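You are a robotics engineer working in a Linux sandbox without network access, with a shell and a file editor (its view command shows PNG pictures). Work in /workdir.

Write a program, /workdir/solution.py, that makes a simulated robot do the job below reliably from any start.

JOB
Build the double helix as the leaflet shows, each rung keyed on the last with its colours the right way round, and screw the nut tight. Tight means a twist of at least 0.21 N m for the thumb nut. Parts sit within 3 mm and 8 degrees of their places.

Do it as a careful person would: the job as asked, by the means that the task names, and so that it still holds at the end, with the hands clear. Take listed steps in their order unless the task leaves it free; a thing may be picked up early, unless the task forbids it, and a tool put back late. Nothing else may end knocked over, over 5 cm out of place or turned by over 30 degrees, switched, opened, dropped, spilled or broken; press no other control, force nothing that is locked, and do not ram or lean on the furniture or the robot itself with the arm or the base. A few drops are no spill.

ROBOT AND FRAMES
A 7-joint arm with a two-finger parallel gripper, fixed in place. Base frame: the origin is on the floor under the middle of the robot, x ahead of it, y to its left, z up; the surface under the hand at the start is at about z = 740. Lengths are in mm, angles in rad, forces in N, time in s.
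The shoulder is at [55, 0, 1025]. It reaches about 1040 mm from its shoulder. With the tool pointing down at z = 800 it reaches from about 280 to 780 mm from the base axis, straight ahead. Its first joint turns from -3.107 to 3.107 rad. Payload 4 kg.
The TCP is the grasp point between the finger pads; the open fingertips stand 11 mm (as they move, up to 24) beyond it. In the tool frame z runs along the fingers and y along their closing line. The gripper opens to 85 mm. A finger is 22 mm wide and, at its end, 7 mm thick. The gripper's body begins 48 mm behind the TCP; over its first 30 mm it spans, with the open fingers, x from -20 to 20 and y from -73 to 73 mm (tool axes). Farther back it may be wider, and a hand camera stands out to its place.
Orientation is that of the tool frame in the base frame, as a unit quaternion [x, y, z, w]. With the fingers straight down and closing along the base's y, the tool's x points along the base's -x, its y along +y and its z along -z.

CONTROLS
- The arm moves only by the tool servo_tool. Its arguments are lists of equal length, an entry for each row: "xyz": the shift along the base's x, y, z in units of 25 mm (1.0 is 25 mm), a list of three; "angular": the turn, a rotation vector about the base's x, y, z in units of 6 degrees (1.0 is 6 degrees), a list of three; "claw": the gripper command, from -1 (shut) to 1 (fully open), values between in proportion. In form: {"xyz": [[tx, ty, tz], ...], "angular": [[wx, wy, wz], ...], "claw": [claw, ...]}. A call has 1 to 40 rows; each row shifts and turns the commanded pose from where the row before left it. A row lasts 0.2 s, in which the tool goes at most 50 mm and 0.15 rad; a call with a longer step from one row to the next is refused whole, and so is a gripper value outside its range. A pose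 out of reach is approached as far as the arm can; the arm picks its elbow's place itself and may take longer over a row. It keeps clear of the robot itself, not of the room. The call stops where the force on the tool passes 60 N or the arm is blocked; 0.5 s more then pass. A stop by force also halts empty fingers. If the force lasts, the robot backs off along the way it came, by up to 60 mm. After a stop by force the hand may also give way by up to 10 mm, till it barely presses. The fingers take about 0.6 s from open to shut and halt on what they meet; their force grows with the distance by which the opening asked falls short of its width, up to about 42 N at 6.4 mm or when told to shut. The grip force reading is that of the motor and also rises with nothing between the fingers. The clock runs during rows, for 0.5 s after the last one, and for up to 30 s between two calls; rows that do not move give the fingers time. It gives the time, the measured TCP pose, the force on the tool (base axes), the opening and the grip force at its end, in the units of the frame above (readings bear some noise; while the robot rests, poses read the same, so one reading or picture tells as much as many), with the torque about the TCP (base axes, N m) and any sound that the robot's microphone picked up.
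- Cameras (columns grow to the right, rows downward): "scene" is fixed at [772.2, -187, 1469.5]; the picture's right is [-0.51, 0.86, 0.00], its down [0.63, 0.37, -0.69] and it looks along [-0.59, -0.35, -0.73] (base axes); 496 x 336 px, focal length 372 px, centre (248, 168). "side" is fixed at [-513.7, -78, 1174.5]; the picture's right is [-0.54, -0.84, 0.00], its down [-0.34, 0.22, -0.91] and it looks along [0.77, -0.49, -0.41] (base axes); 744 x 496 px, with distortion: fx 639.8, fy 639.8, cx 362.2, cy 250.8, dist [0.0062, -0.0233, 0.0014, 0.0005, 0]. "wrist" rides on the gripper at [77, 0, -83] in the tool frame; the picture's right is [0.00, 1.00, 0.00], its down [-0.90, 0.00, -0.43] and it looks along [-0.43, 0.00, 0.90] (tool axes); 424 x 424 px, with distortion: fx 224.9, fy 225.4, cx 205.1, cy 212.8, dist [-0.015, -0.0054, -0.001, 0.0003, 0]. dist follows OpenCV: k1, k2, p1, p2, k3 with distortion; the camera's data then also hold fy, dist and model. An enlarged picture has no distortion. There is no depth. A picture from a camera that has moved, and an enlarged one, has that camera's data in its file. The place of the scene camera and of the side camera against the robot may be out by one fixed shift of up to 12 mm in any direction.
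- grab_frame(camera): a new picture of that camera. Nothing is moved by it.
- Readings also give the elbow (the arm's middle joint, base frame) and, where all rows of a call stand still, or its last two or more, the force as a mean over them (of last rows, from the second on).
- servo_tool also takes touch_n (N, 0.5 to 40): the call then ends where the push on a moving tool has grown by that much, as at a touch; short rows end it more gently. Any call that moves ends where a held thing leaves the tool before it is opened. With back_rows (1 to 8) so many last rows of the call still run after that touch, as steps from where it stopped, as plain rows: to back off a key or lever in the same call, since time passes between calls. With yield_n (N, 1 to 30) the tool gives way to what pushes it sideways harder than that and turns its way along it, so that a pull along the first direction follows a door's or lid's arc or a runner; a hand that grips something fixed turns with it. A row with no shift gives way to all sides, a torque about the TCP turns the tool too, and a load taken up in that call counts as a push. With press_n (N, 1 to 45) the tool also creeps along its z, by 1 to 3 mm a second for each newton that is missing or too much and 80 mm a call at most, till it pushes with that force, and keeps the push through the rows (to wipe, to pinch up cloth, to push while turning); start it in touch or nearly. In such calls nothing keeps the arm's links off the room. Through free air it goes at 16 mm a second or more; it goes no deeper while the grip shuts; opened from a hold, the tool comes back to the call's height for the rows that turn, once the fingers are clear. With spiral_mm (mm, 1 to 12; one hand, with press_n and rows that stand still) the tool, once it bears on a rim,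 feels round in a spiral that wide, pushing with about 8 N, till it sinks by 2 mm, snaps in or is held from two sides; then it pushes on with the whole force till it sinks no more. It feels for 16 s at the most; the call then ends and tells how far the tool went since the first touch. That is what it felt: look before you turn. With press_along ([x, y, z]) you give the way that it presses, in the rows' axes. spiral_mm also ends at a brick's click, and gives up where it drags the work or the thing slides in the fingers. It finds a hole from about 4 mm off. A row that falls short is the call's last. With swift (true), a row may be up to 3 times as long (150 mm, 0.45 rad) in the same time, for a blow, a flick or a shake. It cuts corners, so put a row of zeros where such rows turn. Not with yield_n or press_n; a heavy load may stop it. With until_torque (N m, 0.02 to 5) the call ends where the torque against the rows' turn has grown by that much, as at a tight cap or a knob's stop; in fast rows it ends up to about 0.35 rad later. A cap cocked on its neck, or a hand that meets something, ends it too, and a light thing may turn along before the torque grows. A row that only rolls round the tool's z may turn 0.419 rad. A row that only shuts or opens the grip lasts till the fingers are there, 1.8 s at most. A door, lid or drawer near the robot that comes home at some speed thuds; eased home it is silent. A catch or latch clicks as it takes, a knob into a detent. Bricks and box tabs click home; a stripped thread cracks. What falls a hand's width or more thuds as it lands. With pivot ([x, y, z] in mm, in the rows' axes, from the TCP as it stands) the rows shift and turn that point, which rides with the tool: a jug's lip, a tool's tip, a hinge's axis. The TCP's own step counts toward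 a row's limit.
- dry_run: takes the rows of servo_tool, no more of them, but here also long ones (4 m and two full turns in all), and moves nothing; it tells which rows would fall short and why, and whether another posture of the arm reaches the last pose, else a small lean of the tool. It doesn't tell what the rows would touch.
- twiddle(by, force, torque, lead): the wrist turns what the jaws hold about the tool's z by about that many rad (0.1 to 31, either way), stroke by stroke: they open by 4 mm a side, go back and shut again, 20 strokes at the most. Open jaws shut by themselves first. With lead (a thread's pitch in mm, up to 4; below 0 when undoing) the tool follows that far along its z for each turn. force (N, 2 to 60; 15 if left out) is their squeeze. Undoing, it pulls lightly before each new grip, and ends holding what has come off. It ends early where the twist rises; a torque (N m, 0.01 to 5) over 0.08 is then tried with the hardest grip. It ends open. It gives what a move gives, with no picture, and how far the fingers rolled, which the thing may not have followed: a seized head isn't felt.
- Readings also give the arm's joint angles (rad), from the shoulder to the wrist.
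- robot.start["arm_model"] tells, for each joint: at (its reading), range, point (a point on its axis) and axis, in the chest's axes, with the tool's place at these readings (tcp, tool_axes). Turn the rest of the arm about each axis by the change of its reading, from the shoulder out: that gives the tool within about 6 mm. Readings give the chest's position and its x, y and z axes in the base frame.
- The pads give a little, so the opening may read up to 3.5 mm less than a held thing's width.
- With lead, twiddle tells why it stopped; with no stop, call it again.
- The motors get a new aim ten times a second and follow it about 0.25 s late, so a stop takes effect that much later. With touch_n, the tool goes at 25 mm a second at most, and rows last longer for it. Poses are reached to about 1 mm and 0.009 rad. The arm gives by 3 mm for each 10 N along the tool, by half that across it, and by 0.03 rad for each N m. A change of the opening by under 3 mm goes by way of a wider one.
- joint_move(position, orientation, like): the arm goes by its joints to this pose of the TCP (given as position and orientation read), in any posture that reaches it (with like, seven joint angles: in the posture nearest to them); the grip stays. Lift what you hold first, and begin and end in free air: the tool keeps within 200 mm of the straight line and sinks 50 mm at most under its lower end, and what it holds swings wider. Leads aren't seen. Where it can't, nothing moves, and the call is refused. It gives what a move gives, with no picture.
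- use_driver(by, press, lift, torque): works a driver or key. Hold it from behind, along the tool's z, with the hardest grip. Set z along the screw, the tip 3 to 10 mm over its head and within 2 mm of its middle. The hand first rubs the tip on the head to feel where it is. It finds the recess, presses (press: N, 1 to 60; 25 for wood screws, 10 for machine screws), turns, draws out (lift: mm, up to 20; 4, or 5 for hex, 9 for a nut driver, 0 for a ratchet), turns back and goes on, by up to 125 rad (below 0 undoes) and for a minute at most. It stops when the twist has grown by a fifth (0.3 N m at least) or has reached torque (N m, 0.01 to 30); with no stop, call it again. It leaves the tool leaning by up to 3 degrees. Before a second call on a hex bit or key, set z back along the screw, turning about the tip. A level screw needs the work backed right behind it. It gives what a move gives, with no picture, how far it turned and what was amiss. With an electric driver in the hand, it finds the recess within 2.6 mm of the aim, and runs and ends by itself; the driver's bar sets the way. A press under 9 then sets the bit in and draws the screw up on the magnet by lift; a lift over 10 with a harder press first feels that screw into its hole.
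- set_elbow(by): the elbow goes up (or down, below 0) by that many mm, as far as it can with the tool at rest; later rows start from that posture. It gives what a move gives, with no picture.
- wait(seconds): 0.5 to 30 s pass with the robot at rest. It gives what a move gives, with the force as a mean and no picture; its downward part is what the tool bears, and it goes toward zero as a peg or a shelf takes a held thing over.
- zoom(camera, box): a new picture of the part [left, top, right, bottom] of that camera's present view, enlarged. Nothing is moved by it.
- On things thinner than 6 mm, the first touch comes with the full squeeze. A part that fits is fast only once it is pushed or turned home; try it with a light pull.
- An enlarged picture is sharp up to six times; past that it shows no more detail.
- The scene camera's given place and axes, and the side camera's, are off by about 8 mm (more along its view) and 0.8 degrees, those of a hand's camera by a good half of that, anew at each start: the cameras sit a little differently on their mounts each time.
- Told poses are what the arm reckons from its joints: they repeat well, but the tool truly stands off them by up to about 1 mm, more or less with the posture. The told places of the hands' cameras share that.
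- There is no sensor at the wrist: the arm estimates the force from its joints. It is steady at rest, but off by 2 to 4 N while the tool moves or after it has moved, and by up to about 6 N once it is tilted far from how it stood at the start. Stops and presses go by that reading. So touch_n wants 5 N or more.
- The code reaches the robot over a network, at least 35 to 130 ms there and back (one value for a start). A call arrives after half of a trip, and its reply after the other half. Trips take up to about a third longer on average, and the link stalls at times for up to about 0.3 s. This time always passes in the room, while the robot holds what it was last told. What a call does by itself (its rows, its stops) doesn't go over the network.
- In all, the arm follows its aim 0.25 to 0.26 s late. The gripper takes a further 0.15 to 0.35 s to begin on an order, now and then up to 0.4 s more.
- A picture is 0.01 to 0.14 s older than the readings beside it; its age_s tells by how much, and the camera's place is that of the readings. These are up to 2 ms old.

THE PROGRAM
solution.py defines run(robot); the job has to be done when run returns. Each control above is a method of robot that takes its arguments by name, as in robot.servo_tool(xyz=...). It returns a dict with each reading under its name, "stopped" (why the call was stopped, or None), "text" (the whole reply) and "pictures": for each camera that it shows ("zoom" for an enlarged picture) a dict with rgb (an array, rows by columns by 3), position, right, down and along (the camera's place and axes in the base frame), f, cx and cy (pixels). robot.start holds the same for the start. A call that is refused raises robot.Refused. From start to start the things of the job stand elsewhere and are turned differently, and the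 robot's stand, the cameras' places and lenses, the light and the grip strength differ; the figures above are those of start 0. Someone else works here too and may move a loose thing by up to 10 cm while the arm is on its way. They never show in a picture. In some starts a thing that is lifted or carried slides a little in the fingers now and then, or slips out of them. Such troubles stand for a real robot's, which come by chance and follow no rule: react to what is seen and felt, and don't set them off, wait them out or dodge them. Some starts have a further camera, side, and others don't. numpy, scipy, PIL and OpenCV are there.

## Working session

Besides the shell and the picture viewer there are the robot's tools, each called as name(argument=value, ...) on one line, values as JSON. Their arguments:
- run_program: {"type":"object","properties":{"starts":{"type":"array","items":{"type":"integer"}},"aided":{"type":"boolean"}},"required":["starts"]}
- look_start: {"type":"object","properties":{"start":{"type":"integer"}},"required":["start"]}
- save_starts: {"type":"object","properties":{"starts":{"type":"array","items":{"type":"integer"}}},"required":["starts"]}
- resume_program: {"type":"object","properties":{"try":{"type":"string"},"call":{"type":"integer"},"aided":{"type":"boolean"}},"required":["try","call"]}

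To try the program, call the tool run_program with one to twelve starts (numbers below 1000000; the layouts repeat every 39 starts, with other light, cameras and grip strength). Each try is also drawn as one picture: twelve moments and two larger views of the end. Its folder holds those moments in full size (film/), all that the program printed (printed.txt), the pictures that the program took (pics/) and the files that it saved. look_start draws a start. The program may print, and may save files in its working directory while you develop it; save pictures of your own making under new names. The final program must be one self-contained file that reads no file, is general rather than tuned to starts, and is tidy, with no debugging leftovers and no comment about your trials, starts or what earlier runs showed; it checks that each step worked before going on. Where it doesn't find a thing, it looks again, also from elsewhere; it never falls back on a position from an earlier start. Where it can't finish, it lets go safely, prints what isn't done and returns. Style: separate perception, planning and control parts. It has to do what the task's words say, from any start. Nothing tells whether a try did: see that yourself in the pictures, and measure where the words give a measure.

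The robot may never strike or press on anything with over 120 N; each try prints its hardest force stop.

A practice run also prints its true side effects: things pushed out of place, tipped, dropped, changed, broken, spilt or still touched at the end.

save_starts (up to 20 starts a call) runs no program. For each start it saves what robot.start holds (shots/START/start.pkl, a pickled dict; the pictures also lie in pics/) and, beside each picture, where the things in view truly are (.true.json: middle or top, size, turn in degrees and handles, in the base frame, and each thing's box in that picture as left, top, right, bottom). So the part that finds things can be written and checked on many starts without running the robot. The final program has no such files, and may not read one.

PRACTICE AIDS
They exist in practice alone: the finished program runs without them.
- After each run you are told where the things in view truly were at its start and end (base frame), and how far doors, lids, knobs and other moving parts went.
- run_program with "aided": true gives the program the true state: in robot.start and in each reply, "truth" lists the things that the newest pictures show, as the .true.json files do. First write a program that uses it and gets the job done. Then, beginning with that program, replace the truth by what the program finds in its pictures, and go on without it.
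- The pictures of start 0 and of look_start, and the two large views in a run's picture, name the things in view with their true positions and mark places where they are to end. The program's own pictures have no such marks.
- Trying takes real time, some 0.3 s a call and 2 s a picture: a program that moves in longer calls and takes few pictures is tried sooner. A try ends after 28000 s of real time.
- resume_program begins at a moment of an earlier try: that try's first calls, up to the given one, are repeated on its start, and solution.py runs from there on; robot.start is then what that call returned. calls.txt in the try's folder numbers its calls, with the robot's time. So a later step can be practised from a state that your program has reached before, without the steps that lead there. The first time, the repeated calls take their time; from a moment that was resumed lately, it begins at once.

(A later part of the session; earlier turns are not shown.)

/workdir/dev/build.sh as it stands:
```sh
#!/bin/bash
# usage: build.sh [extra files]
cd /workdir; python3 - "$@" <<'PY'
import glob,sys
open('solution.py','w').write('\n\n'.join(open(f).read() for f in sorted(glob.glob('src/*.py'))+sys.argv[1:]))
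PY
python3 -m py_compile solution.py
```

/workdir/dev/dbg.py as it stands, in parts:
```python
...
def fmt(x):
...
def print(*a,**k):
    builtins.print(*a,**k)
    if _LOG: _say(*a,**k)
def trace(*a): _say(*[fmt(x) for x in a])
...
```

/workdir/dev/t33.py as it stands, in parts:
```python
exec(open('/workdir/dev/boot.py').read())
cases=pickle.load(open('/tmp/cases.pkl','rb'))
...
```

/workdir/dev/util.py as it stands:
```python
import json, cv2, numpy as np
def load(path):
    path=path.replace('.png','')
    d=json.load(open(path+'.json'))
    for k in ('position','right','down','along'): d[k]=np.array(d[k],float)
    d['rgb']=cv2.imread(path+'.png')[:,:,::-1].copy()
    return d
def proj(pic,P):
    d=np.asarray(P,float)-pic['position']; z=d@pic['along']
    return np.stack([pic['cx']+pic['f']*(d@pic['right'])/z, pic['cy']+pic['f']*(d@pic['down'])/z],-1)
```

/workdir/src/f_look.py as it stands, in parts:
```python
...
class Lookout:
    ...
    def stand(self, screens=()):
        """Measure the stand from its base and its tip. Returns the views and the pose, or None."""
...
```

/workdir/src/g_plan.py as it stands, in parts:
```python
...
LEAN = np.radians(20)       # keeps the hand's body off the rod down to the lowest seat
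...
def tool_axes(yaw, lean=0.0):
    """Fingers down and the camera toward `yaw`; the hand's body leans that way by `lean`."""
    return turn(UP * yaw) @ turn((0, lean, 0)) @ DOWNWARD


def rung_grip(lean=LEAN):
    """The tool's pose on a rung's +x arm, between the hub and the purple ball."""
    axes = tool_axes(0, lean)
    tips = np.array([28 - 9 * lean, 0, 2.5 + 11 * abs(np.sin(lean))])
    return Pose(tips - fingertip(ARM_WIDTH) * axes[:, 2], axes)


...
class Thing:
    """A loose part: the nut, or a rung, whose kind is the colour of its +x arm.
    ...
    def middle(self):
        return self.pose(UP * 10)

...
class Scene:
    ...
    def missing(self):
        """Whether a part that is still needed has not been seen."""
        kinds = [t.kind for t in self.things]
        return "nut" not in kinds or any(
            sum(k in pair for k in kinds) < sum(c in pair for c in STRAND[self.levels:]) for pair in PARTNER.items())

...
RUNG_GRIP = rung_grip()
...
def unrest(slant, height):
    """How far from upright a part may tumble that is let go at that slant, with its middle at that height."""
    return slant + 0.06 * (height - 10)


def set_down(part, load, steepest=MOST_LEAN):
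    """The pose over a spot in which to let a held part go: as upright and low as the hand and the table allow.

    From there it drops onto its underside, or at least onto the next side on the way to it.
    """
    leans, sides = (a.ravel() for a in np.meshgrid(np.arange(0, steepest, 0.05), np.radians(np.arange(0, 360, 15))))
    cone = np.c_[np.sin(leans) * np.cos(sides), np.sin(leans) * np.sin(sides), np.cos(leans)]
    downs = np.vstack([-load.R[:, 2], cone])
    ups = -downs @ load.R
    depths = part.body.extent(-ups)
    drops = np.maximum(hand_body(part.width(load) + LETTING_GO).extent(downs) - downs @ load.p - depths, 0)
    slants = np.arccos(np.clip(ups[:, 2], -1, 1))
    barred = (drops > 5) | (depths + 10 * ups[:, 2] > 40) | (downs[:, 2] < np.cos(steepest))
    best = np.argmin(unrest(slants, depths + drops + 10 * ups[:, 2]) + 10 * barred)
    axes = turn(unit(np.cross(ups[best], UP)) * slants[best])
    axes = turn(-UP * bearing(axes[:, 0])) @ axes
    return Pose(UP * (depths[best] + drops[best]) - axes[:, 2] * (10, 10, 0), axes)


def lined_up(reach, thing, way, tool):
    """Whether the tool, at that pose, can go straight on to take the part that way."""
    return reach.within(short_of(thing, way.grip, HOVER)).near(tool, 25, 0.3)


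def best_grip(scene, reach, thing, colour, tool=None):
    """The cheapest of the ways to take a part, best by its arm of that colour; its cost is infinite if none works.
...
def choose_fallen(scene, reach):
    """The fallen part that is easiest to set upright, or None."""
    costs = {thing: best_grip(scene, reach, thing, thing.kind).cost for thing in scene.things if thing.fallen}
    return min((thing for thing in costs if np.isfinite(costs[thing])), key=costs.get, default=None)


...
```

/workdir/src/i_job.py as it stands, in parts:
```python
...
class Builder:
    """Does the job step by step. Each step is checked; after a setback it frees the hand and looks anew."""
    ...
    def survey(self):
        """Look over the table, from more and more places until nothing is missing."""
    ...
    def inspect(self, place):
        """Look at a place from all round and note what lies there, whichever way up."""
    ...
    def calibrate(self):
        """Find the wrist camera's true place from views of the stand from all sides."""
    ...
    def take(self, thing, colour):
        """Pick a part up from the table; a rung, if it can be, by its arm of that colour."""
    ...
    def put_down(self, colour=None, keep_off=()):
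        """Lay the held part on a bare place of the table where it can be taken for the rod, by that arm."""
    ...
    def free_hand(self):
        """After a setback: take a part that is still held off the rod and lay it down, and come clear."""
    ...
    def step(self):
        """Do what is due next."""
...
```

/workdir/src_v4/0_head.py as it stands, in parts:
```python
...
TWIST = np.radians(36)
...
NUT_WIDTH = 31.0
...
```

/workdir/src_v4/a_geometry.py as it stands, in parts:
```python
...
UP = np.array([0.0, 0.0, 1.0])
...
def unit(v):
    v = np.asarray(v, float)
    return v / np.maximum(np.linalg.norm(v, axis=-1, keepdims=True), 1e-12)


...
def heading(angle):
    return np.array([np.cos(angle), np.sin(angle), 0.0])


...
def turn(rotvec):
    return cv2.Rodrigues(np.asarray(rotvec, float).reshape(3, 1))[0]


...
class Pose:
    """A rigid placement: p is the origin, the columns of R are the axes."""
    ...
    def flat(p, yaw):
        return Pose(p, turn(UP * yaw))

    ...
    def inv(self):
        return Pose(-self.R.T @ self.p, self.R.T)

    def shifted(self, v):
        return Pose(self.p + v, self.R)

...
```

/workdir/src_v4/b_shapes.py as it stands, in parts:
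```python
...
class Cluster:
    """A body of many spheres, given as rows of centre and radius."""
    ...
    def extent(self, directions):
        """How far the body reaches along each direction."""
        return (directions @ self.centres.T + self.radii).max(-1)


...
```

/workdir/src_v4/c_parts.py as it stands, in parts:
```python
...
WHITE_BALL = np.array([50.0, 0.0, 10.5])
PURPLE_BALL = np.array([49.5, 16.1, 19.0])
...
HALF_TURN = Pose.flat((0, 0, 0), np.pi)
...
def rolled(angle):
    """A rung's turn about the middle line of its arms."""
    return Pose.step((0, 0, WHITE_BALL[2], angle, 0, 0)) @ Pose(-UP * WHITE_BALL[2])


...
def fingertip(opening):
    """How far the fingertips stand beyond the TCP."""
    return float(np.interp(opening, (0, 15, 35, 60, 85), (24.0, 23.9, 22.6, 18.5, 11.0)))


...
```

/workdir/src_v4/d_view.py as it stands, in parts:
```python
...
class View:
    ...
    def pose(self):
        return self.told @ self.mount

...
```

```bash
cd /workdir && cat src/c_parts.py && cat > dev/t26.py <<'EOF'
exec(open('/workdir/dev/boot.py').read())
s=open('/workdir/src_v4/g_plan.py').read()
exec(s[s.index('def set_down('):s.index('def lined_up(')].replace('def set_down(','def set_down_old('))
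part=Thing('red',Pose(),True)
def show(name,part,hold):
    load=hold.inv(); out=[]
    for f in (set_down_old,set_down):
        rest=f(part,load)
        out.append('%s slant %3.0f com %4.1f arm %4.1f tool %2.0f unrest %.2f'%(fmt(Pose(rest.p,rest.R)).split('|')[1],np.degrees(rest.slant),rest(UP*10)[2],rest((28,0,10.5))[2],np.degrees((rest@hold).tilt),unrest(rest.slant,rest(UP*10)[2])))
    print('%-22s'%(name,),' || '.join(out))
for side,lean in ((-1,0),(1,0),(1,LEAN),(1,0.7)):
    for sh in (0,2.5,5):
        show(('side',side,round(lean,2),sh),part,rolled(side*np.pi/2)@rung_grip(lean).shifted((2,0,3))@Pose(-UP*sh))
for lean in (0,LEAN,0.7,0.85,1.0):
    for sh in (0,5):
        show(('back',round(lean,2),sh),part,rolled(np.pi)@rung_grip(lean)@Pose(-UP*sh))
for lean in (LEAN,0,-LEAN):
    show(('up',round(lean,2)),part,rung_grip(lean))
for pitch in (-0.7,-0.4,0.4,0.7):
    show(('slid',pitch),part,(Pose.step((0,0,18,0,pitch,0))@Pose(-UP*18)@RUNG_GRIP.inv()).inv())
nut=Thing('nut',Pose(),True)
for lean in np.radians(np.arange(0,360,30)):
    show(('nut',round(np.degrees(lean))),nut,Pose(UP*12,tool_axes(0.26,lean))@Pose(UP*(5-fingertip(NUT_WIDTH))))
EOF
python dev/t26.py
```

```text
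# --------------------------------------------------------------------------
# Perception: models of the parts and of the fingers
# --------------------------------------------------------------------------

WHITE_BALL = np.array([50.0, 0.0, 10.5])
PURPLE_BALL = np.array([49.5, 16.1, 19.0])
ARM_TOP = np.array([(x, y, 15.0) for x in range(16, 42, 2) for y in range(-6, 7, 2)])
HALF_TURN = Pose.flat((0, 0, 0), np.pi)
PURPLE_CORES = np.array([end(PURPLE_BALL) + offset for end in (Pose(), HALF_TURN)
                         for offset in itertools.product((-2.4, 0, 2.4), repeat=3)])


def rolled(angle):
    """A rung's turn about the middle line of its arms."""
    return Pose.step((0, 0, WHITE_BALL[2], angle, 0, 0)) @ Pose(-UP * WHITE_BALL[2])


def key_pair(height, yaw):
    return [Block.box((5.1, -6, height), (12.3, 6, height + KEY_HEIGHT), Pose.flat((0, 0, 0), yaw + half),
                      taper=1.2, counts=(3, 4, 3, 4), creases=True) for half in (0, np.pi)]


def rung_model():
    """Origin under the middle of the hub, x along the red or green arm."""
    shapes = [Drum(14.03, 0, HUB_HEIGHT, rims=(HUB_HEIGHT,), sides=6),
              Marks(circle(UP * HUB_HEIGHT, 4.46, 24))] + key_pair(HUB_HEIGHT, TWIST)
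    next_white = Pose.flat(UP * HUB_HEIGHT, TWIST)(WHITE_BALL)
    for end in (Pose(), HALF_TURN):
        shapes += [Ball(end(WHITE_BALL), 7.5), Ball(end(PURPLE_BALL), 5.77),
                   Block.box((12, -6.9, 6), (45, 6.9, 15), end, counts=(12, 0, 12, 0))]
        links = [WHITE_BALL + s * (PURPLE_BALL - WHITE_BALL) for s in (0.4, 0.55, 0.7)]
        links += [PURPLE_BALL + s * unit(next_white - PURPLE_BALL) for s in (5.5, 7.5)]
        shapes += [Ball(end(centre), 3.1, count=0) for centre in links]
    return shapes


def rung_underside():
    """The edges that a rung shows besides when it does not lie upright: the hub's lower rim and its slot."""
    return [Marks(circle(np.zeros(3), 14.03, 40), *[segment((-12, y, 0), (12, y, 0), 8) for y in (-6.4, 6.4)])]


def stand_model():
    """Origin under the middle of the base, the label toward -y."""
    label = [(-28, -60, 16.6), (28, -60, 16.6), (28, -36, 16.6), (-28, -36, 16.6)]
    return [Drum(69.8, 1.8, 14.2, rims=(1.8, 14.2), count=96),
            Marks(*[segment(label[i], label[(i + 1) % 4], (14, 7)[i % 2]) for i in range(4)]),
            Drum(14.03, 16, COLLAR_TOP, rims=(16, COLLAR_TOP), count=32, sides=3),
            Drum(3.97, COLLAR_TOP, 198.5, rims=(198.5,), count=24, sides=50),
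            Drum(3.97, 198.5, ROD_TOP - 1.7, sides=10),
            Drum(3.0, ROD_TOP - 0.5, ROD_TOP, rims=(ROD_TOP,), count=24)] + key_pair(COLLAR_TOP, 0)


def nut_model(sides=0):
    """Origin under the middle of the brass collar, x toward a corner of the knob."""
    corners = np.array([16 * heading(i * np.pi / 6) for i in range(12)])
    return [Block(corners + UP * 5, corners + UP * NUT_HEIGHT, counts=(4,) * 12, creases=True, sides=2 * sides),
            Marks(circle(UP * NUT_HEIGHT, 4.24, 32), circle(np.zeros(3), 4.24, 32)),
            Drum(11.5, 0, 5, rims=(0, 5), count=36, sides=sides)]


def leaflet_point(across, up):
    """A point of the board; the origin is the middle of its foot, y points to the back."""
    return np.stack(np.broadcast_arrays(across, 0.5 * np.asarray(up), 0.866 * np.asarray(up)), -1).astype(float)


def leaflet_model():
    corners = leaflet_point([-210, 210, 210, -210], [0, 0, 302, 302])
    return [Marks(*[segment(corners[i - 1], corners[i], 24) for i in range(4)])]


def leaflet_body(margin):
    x, top = 210 + margin, 265 + margin
    return Block([(-x, -margin, 0), (x, -margin, 0), (x, 200, 0), (-x, 200, 0)],
                 [(-x, 153 - margin, top), (x, 153 - margin, top), (x, 200, top), (-x, 200, top)])


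def fingertip(opening):
    """How far the fingertips stand beyond the TCP."""
    return float(np.interp(opening, (0, 15, 35, 60, 85), (24.0, 23.9, 22.6, 18.5, 11.0)))


def finger_screens(opening, margin):
    """The parts of the hand that stand in the wrist camera's picture, in the tool frame."""
    inner, tip = max(opening / 2 - margin, 0), fingertip(opening) + margin
    shapes = [Block.box((-22, -45, -100), (22 + margin, 45, -45))]
    for side in (Pose(), HALF_TURN):
        shapes += [Block.box((-11 - margin, inner, tip - 42), (11 + margin, opening / 2 + 8 + margin, tip), side),
                   Block.box((-9, inner + 4, tip - 42), (9 + margin, opening / 2 + 14 + margin, tip - 4), side),
                   Block.box((-20, inner + 1, -80), (20 + margin, 78, tip - 36), side)]
    return shapes


RUNG, STAND, NUT, LEAFLET = rung_model(), stand_model(), nut_model(), leaflet_model()
STAND_BASE, FALLEN_RUNG, FALLEN_NUT = STAND[:3], RUNG + rung_underside(), nut_model(sides=4)


def seat(level):
    """Where the rung of that level belongs on the stand, x along the strand's own arm."""
    return Pose.flat(UP * (COLLAR_TOP + level * HUB_HEIGHT), level * TWIST)


def strand_end(level, colour):
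    """The place on the stand of that level's arm of that colour."""
    return seat(level) if colour == STRAND[level] else seat(level) @ HALF_TURN


def stand_patches(levels):
    """(colour, points) of the coloured faces that show how the stand is turned: its label and its top rungs."""
    patches = [("orange", np.array([(x, y, 16.6) for x in range(-27, 28, 3) for y in range(-59, -36, 3)]))]
    for level in range(max(levels - 3, 0), levels):
        patches += [(colour, strand_end(level, colour)(ARM_TOP)) for colour in (STRAND[level], PARTNER[STRAND[level]])]
    return patches


def helix_screens(stand, levels):
    """The rungs that are already on the stand, as things that hide its edges."""
    solid = [Drum(15.5, 0, HUB_HEIGHT + KEY_HEIGHT + 1), Block.box((-59, -9, 2), (59, 9, 19))]
    solid += [Ball(end(PURPLE_BALL), 11, count=0) for end in (Pose(), HALF_TURN)]
    return [(solid, stand @ seat(level)) for level in range(levels)]
('side', -1, 0, 0)     27.7 -13.1 -0.0> slant  31 com 18.6 arm 25.5 tool 63 unrest 1.05 || 32.7 -0.0 -0.0> slant  33 com 16.1 arm 16.5 tool 57 unrest 0.94
('side', -1, 0, 2.5)   27.7 -13.1 -0.0> slant  31 com 18.6 arm 25.5 tool 63 unrest 1.05 || 32.7 -0.0 -0.0> slant  33 com 14.8 arm 15.3 tool 57 unrest 0.86
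('side', -1, 0, 5)     27.7 -13.1 -0.0> slant  31 com 18.6 arm 25.5 tool 63 unrest 1.05 || 32.7 -0.0 -0.0> slant  33 com 14.8 arm 15.3 tool 57 unrest 0.86
('side', 1, 0, 0)      -27.7 -13.1 -0.0> slant  31 com 18.6 arm 25.5 tool 63 unrest 1.05 || -32.7 0.0 -0.0> slant  33 com 16.1 arm 16.5 tool 57 unrest 0.94
('side', 1, 0, 2.5)    -27.7 -13.1 -0.0> slant  31 com 18.6 arm 25.5 tool 63 unrest 1.05 || -32.7 0.0 -0.0> slant  33 com 14.8 arm 15.3 tool 57 unrest 0.86
('side', 1, 0, 5)      -27.7 -13.1 -0.0> slant  31 com 18.6 arm 25.5 tool 63 unrest 1.05 || -32.7 0.0 -0.0> slant  33 com 14.8 arm 15.3 tool 57 unrest 0.86
('side', 1, np.float64(0.35), 0) -28.3 -9.6 0.0> slant  30 com 15.6 arm 20.8 tool 60 unrest 0.86 || -28.3 -9.6 0.0> slant  30 com 15.6 arm 20.8 tool 60 unrest 0.86
('side', 1, np.float64(0.35), 2.5) -28.3 -9.6 0.0> slant  30 com 15.6 arm 20.8 tool 60 unrest 0.86 || -28.3 -9.6 0.0> slant  30 com 15.6 arm 20.8 tool 60 unrest 0.86
('side', 1, np.float64(0.35), 5) -25.5 -8.8 -0.0> slant  27 com 16.8 arm 21.6 tool 63 unrest 0.88 || -28.3 -9.6 0.0> slant  30 com 15.6 arm 20.8 tool 60 unrest 0.86
('side', 1, 0.7, 0)    -21.1 -16.8 0.0> slant  27 com 21.7 arm 30.3 tool 63 unrest 1.17 || -32.0 -8.3 0.0> slant  33 com 14.7 arm 19.3 tool 60 unrest 0.86
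('side', 1, 0.7, 2.5)  -21.1 -16.8 0.0> slant  27 com 21.7 arm 30.3 tool 63 unrest 1.17 || -32.0 -8.3 0.0> slant  33 com 14.7 arm 19.3 tool 60 unrest 0.86
('side', 1, 0.7, 5)    -21.1 -16.8 0.0> slant  27 com 21.7 arm 30.3 tool 63 unrest 1.17 || -29.9 -6.5 0.0> slant  31 com 15.3 arm 19.0 tool 63 unrest 0.85
('back', 0, 0)         61.9 12.0 0.0> slant 117 com 38.1 arm 31.4 tool 63 unrest 3.73 || 61.9 -12.0 -0.0> slant 117 com 19.7 arm 25.9 tool 63 unrest 2.62
('back', 0, 5)         61.9 12.0 0.0> slant 117 com 38.1 arm 31.4 tool 63 unrest 3.73 || 61.9 -12.0 -0.0> slant 117 com 19.3 arm 25.5 tool 63 unrest 2.60
('back', np.float64(0.35), 0) 68.1 -30.4 0.0> slant 106 com 36.3 arm 52.3 tool 63 unrest 3.43 || 55.9 -10.5 0.0> slant 123 com 18.4 arm 23.7 tool 54 unrest 2.65
('back', np.float64(0.35), 5) 68.1 -30.4 0.0> slant 106 com 36.3 arm 52.3 tool 63 unrest 3.43 || 64.3 -8.0 -0.0> slant 115 com 20.6 arm 24.8 tool 63 unrest 2.65
('back', 0.7, 0)       81.9 -31.6 0.0> slant  93 com 39.2 arm 56.9 tool 63 unrest 3.38 || 68.2 -14.9 0.0> slant 110 com 22.3 arm 30.3 tool 63 unrest 2.66
('back', 0.7, 5)       81.9 -31.6 0.0> slant  93 com 39.2 arm 56.9 tool 63 unrest 3.38 || 68.2 -14.9 0.0> slant 110 com 22.3 arm 30.3 tool 63 unrest 2.66
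('back', 0.85, 0)      -83.6 -31.4 0.0> slant  88 com 39.2 arm 57.0 tool 63 unrest 3.29 || 61.0 -9.8 -0.0> slant 118 com 19.0 arm 24.0 tool 63 unrest 2.60
('back', 0.85, 5)      -83.6 -31.4 0.0> slant  88 com 39.2 arm 57.0 tool 63 unrest 3.29 || 61.0 -9.8 -0.0> slant 118 com 19.0 arm 24.0 tool 63 unrest 2.60
('back', 1.0, 0)       -77.2 -31.9 -0.0> slant  83 com 38.6 arm 56.1 tool 63 unrest 3.15 || 62.6 -13.4 -0.0> slant 116 com 20.6 arm 27.6 tool 63 unrest 2.66
('back', 1.0, 5)       -77.2 -31.9 -0.0> slant  83 com 38.6 arm 56.1 tool 63 unrest 3.15 || 62.6 -13.4 -0.0> slant 116 com 20.6 arm 27.6 tool 63 unrest 2.66
('up', np.float64(0.35)) 0.0 0.0 0.0> slant   0 com 10.0 arm 10.5 tool 20 unrest 0.00 || 0.0 0.0 0.0> slant   0 com 10.0 arm 10.5 tool 20 unrest 0.00
('up', 0)              0.0 0.0 0.0> slant   0 com 10.0 arm 10.5 tool  0 unrest 0.00 || 0.0 0.0 0.0> slant   0 com 10.0 arm 10.5 tool  0 unrest 0.00
('up', np.float64(-0.35)) 0.0 0.0 0.0> slant   0 com 10.0 arm 10.5 tool 20 unrest 0.00 || 0.0 0.0 0.0> slant   0 com 10.0 arm 10.5 tool 20 unrest 0.00
('slid', -0.7)         0.0 0.0 0.0> slant   0 com 10.0 arm 10.5 tool 20 unrest 0.00 || 0.0 0.0 0.0> slant   0 com 10.0 arm 10.5 tool 20 unrest 0.00
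('slid', -0.4)         0.0 0.0 0.0> slant   0 com 10.0 arm 10.5 tool  3 unrest 0.00 || 0.0 0.0 0.0> slant   0 com 10.0 arm 10.5 tool  3 unrest 0.00
('slid', 0.4)          0.0 0.0 0.0> slant   0 com 10.0 arm 10.5 tool 43 unrest 0.00 || 0.0 0.0 0.0> slant   0 com 10.0 arm 10.5 tool 43 unrest 0.00
('slid', 0.7)          0.0 -8.5 0.0> slant   9 com 14.4 arm 19.1 tool 52 unrest 0.41 || 0.0 -8.5 0.0> slant   9 com 14.4 arm 19.1 tool 52 unrest 0.41
('nut', 0)             0.0 0.0 0.0> slant   0 com 10.0 arm 10.5 tool  0 unrest 0.00 || 0.0 0.0 0.0> slant   0 com 10.0 arm 10.5 tool  0 unrest 0.00
('nut', 30)            0.0 0.0 0.0> slant   0 com 10.0 arm 10.5 tool 30 unrest 0.00 || 0.0 0.0 0.0> slant   0 com 10.0 arm 10.5 tool 30 unrest 0.00
('nut', 60)            2.9 -10.9 0.0> slant  11 com 11.5 arm 17.3 tool 49 unrest 0.29 || 2.9 -10.9 0.0> slant  11 com 11.5 arm 17.3 tool 49 unrest 0.29
('nut', 90)            11.1 -36.8 -0.0> slant  38 com 15.4 arm 32.6 tool 52 unrest 1.00 || 12.2 -39.5 -0.0> slant  41 com 13.7 arm 31.9 tool 49 unrest 0.94
('nut', 120)           29.5 -62.1 -0.0> slant  68 com 16.2 arm 41.6 tool 52 unrest 1.57 || 29.5 -62.1 -0.0> slant  68 com 16.2 arm 41.6 tool 52 unrest 1.57
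('nut', 150)           -62.9 -53.6 0.0> slant  99 com 16.8 arm 41.4 tool 52 unrest 2.14 || -62.9 -53.6 0.0> slant  99 com 16.8 arm 41.4 tool 52 unrest 2.14
('nut', 180)           -0.2 63.0 -0.0> slant 117 com 17.3 arm -7.9 tool 63 unrest 2.48 || 24.3 58.3 0.0> slant 117 com 16.9 arm -7.4 tool 63 unrest 2.46
('nut', 210)           -66.2 62.1 0.0> slant  87 com 15.7 arm -11.3 tool 63 unrest 1.86 || -66.2 62.1 0.0> slant  87 com 15.7 arm -11.3 tool 63 unrest 1.86
('nut', 240)           -19.9 53.5 -0.0> slant  57 com 14.6 arm -7.8 tool 63 unrest 1.27 || -19.9 53.5 -0.0> slant  57 com 14.6 arm -7.8 tool 63 unrest 1.27
('nut', 270)           -7.3 26.0 -0.0> slant  27 com 13.0 arm  1.1 tool 63 unrest 0.65 || -7.3 26.0 -0.0> slant  27 com 13.0 arm  1.1 tool 63 unrest 0.65
('nut', 300)           0.0 0.0 0.0> slant   0 com 10.0 arm 10.5 tool 60 unrest 0.00 || 0.0 0.0 0.0> slant   0 com 10.0 arm 10.5 tool 60 unrest 0.00
('nut', 330)           0.0 0.0 0.0> slant   0 com 10.0 arm 10.5 tool 30 unrest 0.00 || 0.0 0.0 0.0> slant   0 com 10.0 arm 10.5 tool 30 unrest 0.00
```

```bash
cd /workdir && for f in dev/x7.py dev/x9.py dev/x10.py; do echo "## $f"; cat $f; done; ls runs | tail -70 | tr '\n' ' '; grep -h "^put" runs/03[89]*/trace.txt runs/040*/trace.txt runs/03[4-7]*/trace.txt | awk '{print}' | sed -E 's/.*(None|\]|reach|limit[^ ]*) +([0-9.]+ <.*)$/\2/' | cut -c1-120 | awk '$1>5' | head -40
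```

```text
## dev/x7.py
def truth_now(robot):
    T=robot.grab_frame(camera='scene')['truth']; T=T['things'] if isinstance(T,dict) else T
    NPIC[0]+=1
    print('TRUTH',[(t['name'][:5],t['centre'],t['yaw'],t.get('tilt')) for t in T if t.get('tilt')])
def run(robot):
    b=resumed(robot); sc=b.scene
    for k in range(40):
        stale=b.stale
        try:
            b.step()
        except Setback as e:
            print('Setback',e); b.stale=True
        if stale and not b.stale:
            truth_now(robot)
            trace('FALLEN',[(t.kind,t.pose,np.degrees(t.pose.slant)) for t in sc.things if t.fallen],sc.missing())
        if not b.stale and b.held is None and choose_fallen(sc,b.reach) is None: break
## dev/x9.py
def run(robot):
    w=robot.wait(seconds=0.5)
    robot.start.update({k:v for k,v in w.items() if k!='pictures'})
    hand=Hand(robot); hand.claw=-1
    print(fmt(hand))
    def shot():
        robot.grab_frame(camera='wrist')
        v=View(robot.grab_frame(camera='scene')['pictures']['scene'])
        u=v.project(P0[None])[0]
        robot.zoom(camera='scene',box=[float(x) for x in (u[0]-45,u[1]-35,u[0]+45,u[1]+35)])
    P0=hand.pose(UP*20)
    shot()
    hand.open_to(ARM_HEIGHT+LETTING_GO); print(fmt(hand)); shot()
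    hand.settle(); shot()
    for k in range(4):
        hand.go(hand.aim@Pose(-UP*6),10); print(fmt(hand)); shot()
## dev/x10.py
def run(robot):
    global MOST_STEPS
    b=resumed(robot); hand,scene=b.hand,b.scene
    b.stale=False; b.look.begin_watch()
    twists=[0.06,-0.06,0.04,-0.04,0.12]
    plain=Builder.lower_rung
    def lower(self,place):
        plain(self,place)
        if twists:
            a=twists.pop(0); p=hand.pose@self.load
            hand.go(Pose.flat(p.p,p.yaw+a)@self.load.inv(),3)
            trace('twisted',a,hand)
    Builder.lower_rung=lower
    MOST_STEPS=12
    b.build()
    trace(scene.stand,scene.levels)
023_start5 024_start5 025_start5 026_start5 027_start5 028_start5 029_start5 030_start5 031_start5 032_start0 032_start13 032_start14 032_start16 032_start17 032_start18 032_start19 032_start42 033_start16 033_start40 033_start41 033_start43 033_start46 033_start48 033_start51 033_start54 033_start55 034_start54 035_start54 036_start54 037_start16 038_start16 038_start42 038_start44 038_start45 038_start47 038_start49 038_start50 038_start52 038_start53 038_start56 038_start57 038_start93 039_start53 040_start39 040_start58 040_start78 040_start79 040_start80 040_start81 040_start82 040_start83 040_start84 040_start85 040_start86 040_start87 041_start20 041_start21 041_start22 041_start23 041_start24 041_start25 041_start26 041_start27 041_start28 041_start29 041_start30 041_start31 042_start23 042_start28 043_start28 put t493 <252.5 -404.1 766.6|-0.6 -0.4 -150.3> e[ 0.2 -0.2  0. ] F[0.6, -1.3, 1.6] o13.9 j[-0.7  0.8  0.7  1.9 -0.8  0.8grep: runs/03[89]*/trace.txt: No such file or directory
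grep: runs/03[4-7]*/trace.txt: No such file or directory
```

```bash
cd /workdir && ls runs/038_start16 runs/040_start39 runs/041_start26 runs/029_start5 | head -60; df -h . | tail -1; cat runs/041_start26/printed.txt; cat runs/041_start28/printed.txt;  cat runs/041_start22/printed.txt; grep -l "^put" runs/*/trace.txt | tr '\n' ' '
```

```text
runs/029_start5:
calls.txt
film
film.png
pics
printed.txt
snaps.pkl
solution.py

runs/038_start16:
calls.txt
film
film.png
pics
printed.txt
snaps.pkl
solution.py

runs/040_start39:
calls.txt
film
film.png
pics
printed.txt
snaps.pkl
solution.py
trace.txt

runs/041_start26:
calls.txt
film
film.png
pics
printed.txt
solution.py
/dev/vda        252G  5.7G   76G   7% /
Setback: the fingers have closed: the blue and green rung is out of them.
Setback: the fingers have closed: the green and blue rung is out of them.
Setback: the fingers have closed: the green and blue rung is out of them.
Setback: the fingers have closed: the red and yellow rung is out of them.
Done: all rungs sit in their places and the nut is tight.
Setback: the red and yellow rung is not as it was seen.
Done: all rungs sit in their places and the nut is tight.
Setback: the fingers have closed: the red and yellow rung is out of them.
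Done: all rungs sit in their places and the nut is tight.
runs/040_start39/trace.txt runs/040_start58/trace.txt runs/040_start78/trace.txt runs/040_start80/trace.txt runs/040_start82/trace.txt runs/040_start84/trace.txt runs/040_start85/trace.txt runs/040_start86/trace.txt runs/040_start87/trace.txt runs/042_start23/trace.txt runs/042_start28/trace.txt 
```

```bash
cd /workdir && cat dev/t24.py; sed -n 185,215p runs/041_start28/calls.txt | cut -c1-160; echo; sed -n 105,122p runs/041_start23/calls.txt | cut -c1-160; cat dev/judge.py
```

```text
from boot import *
run=sys.argv[1]; a,b=int(sys.argv[2]),int(sys.argv[3])
fs=pics_of(run); calls=[l.split() for l in open(f'/workdir/runs/{run}/calls.txt')]
pc=[c for c in calls if c[-1] in('zoom','grab_frame')]
last=None
for k,(f,c) in enumerate(zip(fs,pc)):
    if not a<=float(c[1])<=b: continue
    n=f.split('/')[-1][:-4]
    if 'scene' in n: print(n,end=' '); continue
    j=json.load(open(f[:-4]+'.json')); p=np.array(j['position'])
    if last is None or np.linalg.norm(p-last)>1: print('\nc%s t%s'%(c[0],c[1]),p.round().astype(int),end=' ')
    print(n,end=' '); last=p
print(len(fs),len(pc))
185 314.8 s zoom
186 318.4 s servo_tool
187 319.7 s wait
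188 319.8 s zoom
189 323.0 s servo_tool
190 324.2 s wait
191 324.3 s zoom
192 324.8 s grab_frame
193 326.7 s servo_tool
194 330.4 s servo_tool
195 331.6 s wait
196 331.7 s grab_frame
197 331.8 s zoom
198 332.9 s servo_tool
199 333.8 s servo_tool
200 335.3 s servo_tool
201 336.7 s servo_tool
202 338.7 s servo_tool
203 338.8 s zoom
204 342.6 s servo_tool
205 343.8 s wait
206 343.9 s zoom
207 344.8 s servo_tool
208 347.2 s servo_tool
209 348.6 s servo_tool
210 350.4 s servo_tool
211 355.0 s servo_tool
212 356.2 s wait
213 358.0 s servo_tool
214 358.1 s grab_frame
215 362.3 s servo_tool

105 164.2 s servo_tool
106 172.1 s servo_tool
107 173.3 s wait
108 173.3 s grab_frame
109 173.5 s zoom
110 174.5 s servo_tool
111 175.3 s servo_tool
112 176.8 s servo_tool
113 178.2 s servo_tool
114 179.5 s servo_tool
115 179.6 s zoom
116 179.7 s zoom
117 188.8 s servo_tool
118 190.0 s wait
119 190.0 s zoom
120 190.1 s zoom
121 191.9 s zoom
122 192.0 s zoom
import sys,math
KIND='RGRGGRGRRG'; FLIP={2,3,4,7,9}
for line in sys.stdin:
    if not line.strip(): continue
    name,stand,*parts=[p.split() for p in line.split(';')]
    sx,sy,syaw=map(float,stand); worst=[0,0]; ok=True; levels=set()
    for kind,x,y,z,*yaw in parts:
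        worst[0]=max(worst[0],math.hypot(float(x)-sx,float(y)-sy))
        if kind=='N': ok&=float(z)==949; continue
        k=(float(z)-778)/17; ok&=k==int(k) and KIND[int(k)]==kind; levels.add(k)
        worst[1]=max(worst[1],abs((float(yaw[0])-syaw-36*k-180*(k in FLIP)+180)%360-180))
    print(name[0],'OK' if ok and len(levels)==10 and worst[0]<3 and worst[1]<8 else 'BAD','%.1f mm %.0f deg'%tuple(worst))
```

```bash
cd /workdir && for d in runs/03[2-9]_* runs/040_*; do f=$d/trace.txt; [ -f $f ] || f=$d/printed.txt; n=$(grep -c "measure fallen" $f); if [ $n -gt 0 ]; then echo "== $d"; grep -a "measure fallen\|^put\|Setback" $f | sed -E 's/^put (t[0-9]+).* ([0-9]+\.[0-9]+) <[^<]*$/put \1 slant \2/' | grep -v "slant 0.00" | cut -c1-130; fi; done
```

```text
== runs/032_start13
Setback: the fingers have closed: the green and blue rung is out of them.
Setback: the green and blue rung is not as it was seen.
#110 neighbours #111 measure measure fallen green 0.88 <165.7 -349.1 763.7|-23.1 7.1 -30.8>
put t569 slant 90.58
#117 neighbours #118 measure measure fallen green 0.73 <250.7 -381.1 753.8|-86.0 -6.4 -77.4>
put t635 slant 27.14
#124 neighbours #125 measure measure fallen green 0.72 <267.4 -445.8 753.7|-86.1 -6.4 -90.1>
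put t703 slant 29.31
== runs/032_start42
Setback: the fingers have closed: the yellow and red rung is out of them.
Setback: the red and yellow rung is not as it was seen.
#100 neighbours #101 measure measure fallen red 0.68 <-4.9 -555.0 754.1|86.1 6.4 60.5>
put t535 slant 29.92
== runs/033_start46
Setback: the fingers have closed: the blue and green rung is out of them.
Setback: the fingers have closed: the yellow and red rung is out of them.
#156 neighbours #157 measure measure fallen red 0.72 <42.1 -695.3 753.8|86.0 6.5 -73.2>
put t570 slant 29.81
== runs/040_start80
Setback: the fingers did not close on the yellow and red rung.
#60 neighbours #61 measure measure fallen red 0.94 <12.0 -581.1 741.1|0.0 -0.1 -89.8>
```

```bash
cd /workdir && python -c "import mujoco" 2>&1 | tail -1; cat > dev/t35.py <<'EOF'
exec(open('/workdir/dev/boot.py').read())
import matplotlib
EOF
python dev/t35.py 2>&1 | tail -1; cat src/e_fallen.py; grep -n "class Cluster" -A22 src/b_shapes.py
```

```text
ModuleNotFoundError: No module named 'matplotlib'
# --------------------------------------------------------------------------
# Perception: parts that have fallen and lie any way up
# --------------------------------------------------------------------------

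ANYHOW = (8, 8, 8, 0.4, 0.15, 0.15)             # slack of a part that may lie at any slant


def crossings(views, spots, table):
    """The points in space at which spots seen in two views, each given by a point on its line of sight, agree."""
    points = []
    for (first, these), (second, those) in itertools.combinations(zip(views, spots), 2):
        a, b = first.pose.p, second.pose.p
        for u, v in itertools.product(unit(np.reshape(these, (-1, 3)) - a), unit(np.reshape(those, (-1, 3)) - b)):
            s, t = np.linalg.lstsq(np.stack([u, -v], 1), b - a, rcond=None)[0]
            point, miss = (a + s * u + b + t * v) / 2, np.linalg.norm(a + s * u - b - t * v)
            if miss < 7 and 0 < point[2] - table < 130 and all(np.linalg.norm(point - p) > 5 for p in points):
                points.append(point)
    return points


def find_fallen_rungs(views, table, centre, radius):
    """(colour, pose, confidence) of the rungs around a place. The arms give the line, the purple balls the roll."""
    charts, palettes = [TableMap(view, table + 16, centre, radius) for view in views], list(map(Palette, views))
    arms = {name: crossings(views, [chart.arms(name) for chart in charts], table) for name in PARTNER}

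    def purple(pose):
        return np.mean([palette.purple_share(pose) for palette in palettes])

    def is_new(middle):
        return all(np.linalg.norm(pose(UP * 10) - middle) > 8 for _, pose, _ in found)

    found = []
    for colour in ("red", "green"):
        for a, b in itertools.product(arms[colour], arms[PARTNER[colour]]):
            middle, x = (a + b) / 2 - UP * 4, unit(a - b)
            if 46 < np.linalg.norm(a - b) < 74 and is_new(middle):
                y = unit(np.cross(UP, x))
                level = Pose(middle, np.stack([x, y, np.cross(x, y)], 1)) @ Pose(-UP * WHITE_BALL[2])
                guesses = sorted((level @ rolled(roll) for roll in np.arange(0, 2 * np.pi, 0.3)), key=purple)[:-5:-1]
                pose, q = best_fit(views, FALLEN_RUNG, guesses, (5, 4, 3, 2, 1.2, 0.8), ANYHOW)
                if q > SURE and purple(pose) > 0.2 and is_new(pose(UP * 10)):
                    found.append((colour, pose, q))
    return found


def dark_spots(chart):
    """Places that may be the nut, however it lies: a small thing, dark in part, on bare table."""
    dark = (chart.value < 0.62) & (chart.saturation < 0.4)
    bare = (chart.value > 0.66) & (chart.value < 1.3) & (chart.saturation < 0.2)
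    (knob, seen), (around, seen_around) = chart.ring_mean(dark, 0, 17), chart.ring_mean(bare, 28, 38)
    return chart.peaks(knob * around * (around > 0.6) * (seen > 0.9) * (seen_around > 0.6), 0.2, 30)


def bores(chart):
    """Places that may be the nut's bore: a black hole in something dark."""
    (hole, seen), rim, knob = (chart.ring_mean(chart.value, *ring) for ring in ((0, 3), (6, 11), (12, 15)))
    return chart.peaks((1 - hole / (rim[0] + 0.01)) * (seen > 0.9) * (knob[0] < 0.75), 0.35, 12)


def find_fallen_nut(views, table, centre, radius):
    """(kind, pose, confidence) of the nut if it lies around a place: upright, upside down or on its side."""
    charts, best = [TableMap(view, table + 16, centre, radius) for view in views], (None, 0.0)
    flat = [Pose.flat((0, 0, 0), yaw) @ Pose(R=axes) for axes in (np.eye(3), DOWNWARD) for yaw in (0, 0.17, 0.35)]
    on_side = [Pose.flat((0, 0, 0), yaw) @ Pose.step((0, 0, 0, 0, np.pi / 2, 0)) @ Pose.flat((0, 0, 0), np.pi / 12)
               for yaw in np.radians(np.arange(0, 360, 24))]
    for finder, depth, lies in ((bores, 9.5, flat), (dark_spots, 3, flat + on_side)):
        for p in crossings(views, [finder(chart)[:4] for chart in charts], table):
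            guesses = [lie.shifted(p - UP * depth) @ Pose(-UP * 10) for lie in lies]
            pose, q = best_fit(views, FALLEN_NUT, guesses, (5, 4, 3, 2, 1.2, 0.8), (8, 8, 8, 0.15, 0.15, 0.15), 0.9)
            if q > best[1] and np.linalg.norm(pose(UP * 10) - p) < 16 and pose(UP * 10)[2] > table + 6:
                best = (pose, q)
    return [("nut", *best)] if best[1] > 0.6 else []
113:class Cluster:
114-    """A body of many spheres, given as rows of centre and radius."""
115-
116-    def __init__(self, spheres):
117-        spheres = np.array(spheres, float)
118-        self.centres, self.radii = spheres[:, :3], spheres[:, 3]
119-
120-    def distance(self, points):
121-        return (np.linalg.norm(points[:, None] - self.centres, axis=2) - self.radii).min(1)
122-
123-    def extent(self, directions):
124-        """How far the body reaches along each direction."""
125-        return (directions @ self.centres.T + self.radii).max(-1)
126-
127-
128-class Marks:
129-    """Edges without a body of their own: a bore, a label."""
130-
131-    def __init__(self, *edges):
132-        self.edges = list(edges)
133-
134-    def outline(self, eye):
135-        return self.edges
```

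```bash
cd /workdir && python -c "import mujoco; print(mujoco.__version__)"; cat > dev/t35.py <<'EOF'
exec(open('/workdir/dev/boot.py').read())
# height of the middle of a rung resting on the table, against roll and pitch
def true_body():
    S=[(*(14*heading(a)+UP*z),0) for a in np.radians(np.arange(0,360,5)) for z in (0,17)]
    nw=Pose.flat(UP*17,TWIST)(WHITE_BALL)
    for end in (Pose(),HALF_TURN):
        S+=[(*end(WHITE_BALL),7.5),(*end(PURPLE_BALL),5.77),(*end(PURPLE_BALL+7.5*unit(nw-PURPLE_BALL)),3.1)]
        S+=[(*(end@Pose.flat((0,0,0),TWIST))((x,y,21)),0) for x in (6,11) for y in (-4.8,4.8)]
    return Cluster(S)
B=true_body(); C=np.array([0,0,10.7])
print('pitch ',' '.join('%4d'%p for p in range(-20,21,4)))
for roll in range(0,181,6):
    row=[]
    for pitch in range(-20,21,4):
        R=turn((0,np.radians(pitch),0))@turn((np.radians(roll),0,0))
        up=R[2]; row.append(B.extent(-up)+up@C)
    fine=min((B.extent(-(turn((0,p,0))@turn((np.radians(roll),0,0)))[2])+(turn((0,p,0))@turn((np.radians(roll),0,0)))[2]@C) for p in np.radians(np.arange(-20,20,0.25)))
    print('%4d  '%roll,' '.join('%4.1f'%h for h in row),' min %.1f'%fine)
EOF
python dev/t35.py
```

```text
3.10.0
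pitch   -20  -16  -12   -8   -4    0    4    8   12   16   20
   0   24.8 21.5 18.1 14.7 11.7 10.7 11.7 14.7 18.1 21.5 24.8  min 10.7
   6   24.8 21.5 18.1 14.7 12.4 12.1 12.4 14.7 18.1 21.5 24.8  min 12.1
  12   24.8 21.5 18.1 14.7 13.5 13.4 13.5 14.7 18.1 21.5 24.8  min 13.4
  18   24.8 21.5 18.1 14.8 14.6 14.5 14.6 14.8 18.1 21.5 24.8  min 14.5
  24   24.8 21.5 18.1 15.6 15.5 15.5 15.5 15.6 18.1 21.5 24.8  min 15.5
  30   24.8 21.4 18.1 16.4 16.3 16.3 16.3 16.4 18.1 21.4 24.8  min 16.3
  36   25.3 22.1 18.8 16.9 16.9 16.9 16.9 16.9 18.1 21.4 24.8  min 16.9
  42   27.0 23.8 20.6 17.3 17.3 17.3 17.3 17.3 18.0 21.4 24.7  min 17.3
  48   28.7 25.6 22.3 19.0 17.6 17.6 17.6 17.6 18.0 21.4 24.7  min 17.6
  54   30.4 27.2 24.0 20.7 17.6 17.6 17.6 17.6 18.0 21.4 24.7  min 17.6
  60   31.9 28.8 25.6 22.4 19.0 17.5 17.5 17.5 18.0 21.4 24.7  min 17.4
  66   33.3 30.3 27.2 24.2 21.2 18.0 17.1 17.1 18.0 21.4 24.7  min 17.1
  72   34.7 31.9 29.1 26.2 23.1 20.0 16.7 16.6 18.0 21.3 24.7  min 16.6
  78   36.3 33.6 30.9 27.9 24.9 21.8 18.5 15.9 17.9 21.3 24.6  min 15.9
  84   37.8 35.2 32.4 29.5 26.5 23.3 20.1 16.8 17.9 21.3 24.6  min 15.7
  90   39.0 36.5 33.7 30.8 27.8 24.7 21.4 18.1 17.9 21.3 24.6  min 16.4
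  96   40.1 37.5 34.8 31.9 28.9 25.8 22.5 19.2 17.9 21.3 24.6  min 16.9
 102   40.9 38.4 35.7 32.8 29.8 26.7 23.4 20.1 17.9 21.2 24.6  min 17.3
 108   41.5 39.0 36.3 33.4 30.4 27.3 24.0 20.7 17.8 21.2 24.5  min 17.6
 114   41.8 39.3 36.6 33.7 30.7 27.6 24.4 21.0 17.8 21.2 24.5  min 17.8
 120   41.9 39.4 36.7 33.8 30.8 27.7 24.4 21.1 17.8 21.2 24.5  min 17.8
 126   41.7 39.2 36.5 33.6 30.6 27.5 24.2 20.9 17.8 21.2 24.5  min 17.7
 132   41.2 38.7 36.0 33.2 30.2 27.0 23.8 20.4 17.8 21.2 24.5  min 17.4
 138   40.6 38.0 35.3 32.5 29.4 26.3 23.1 19.7 17.8 21.1 24.5  min 17.1
 144   39.6 37.1 34.4 31.5 28.5 25.3 22.1 18.7 17.7 21.1 24.4  min 16.6
 150   38.5 35.9 33.2 30.3 27.3 24.1 20.9 17.5 17.7 21.1 24.4  min 16.0
 156   37.1 34.5 31.8 28.8 25.8 22.7 19.4 16.1 17.7 21.1 24.4  min 15.3
 162   35.6 32.9 30.1 27.2 24.1 21.0 17.8 15.5 18.9 22.2 25.4  min 15.1
 168   33.8 31.1 28.3 25.3 22.3 19.1 15.9 17.4 20.7 24.0 27.2  min 15.1
 174   32.0 29.2 26.3 23.3 20.3 17.1 15.8 19.2 22.5 25.7 28.9  min 14.9
 180   30.5 27.4 24.2 21.2 18.1 14.9 18.1 21.2 24.2 27.4 30.5  min 14.9
```

```bash
cd /workdir && cat > dev/x11.py <<'EOF'
def run(robot):
    global unrest
    RULES={'low':lambda s,h:s+0.06*(h-10),'high':lambda s,h:s+0.0*(h-10),'mid':lambda s,h:s+0.025*(h-10)}
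    b=Builder(robot); scene=b.scene
    b.survey(); b.calibrate()
    rng=np.random.default_rng(int(abs(scene.stand.p[0])*100))
    want='back'; made=0
    for cycle in range(14):
        try:
            if b.held is not None or b.hand.claw==-1:
                unrest=RULES['low']; b.free_hand(); b.stale=True
            if b.stale: b.survey()
            unrest=RULES['low']
            thing=choose_fallen(scene,b.reach); rule='low'
            if thing is None:
                want='back'; scene.tried=[]
                thing=min((t for t in scene.things if t.kind!='nut'),key=lambda t:best_grip(scene,b.reach,t,t.kind).cost+np.linalg.norm(t.pose.p-b.hand.pose.p)/300)
                rule='to side'; unrest=lambda s,h:abs(s-1.57)+0.03*(h-10)
            elif thing.pose.slant<2 and want=='back':
                rule='to back'; unrest=lambda s,h:abs(s-3.14)+0.03*(h-10)
            elif thing.pose.slant>2:
                want='up' if rng.random()<0.5 else 'back'; rule=rng.choice(['low','high','mid']); unrest=RULES[rule]
            before=thing.pose.slant
            if rule.startswith('to'): scene.tried=[]
            b.take(thing,thing.kind); load=b.load
            b.put_down(); laid=scene.things[-1]
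            things=b.inspect(laid.middle); b.stale=scene.missing()
            near=min(things,key=lambda t:np.linalg.norm(t.middle-laid.middle),default=None)
            trace('CYCLE',rule,'from %.0f'%np.degrees(before),'let go %.0f com %.1f'%(np.degrees(laid.pose.slant),laid.middle[2]-scene.table),
                  'none' if near is None else 'to %.0f moved %.0f'%(np.degrees(near.pose.slant),np.linalg.norm((near.middle-laid.middle)[:2])),load,'missing' if b.stale else '')
        except b.mishaps as e:
            print('Setback',e); b.stale=True
EOF
dev/build.sh dev/dbg.py dev/x11.py
```

```text
(no output)
```

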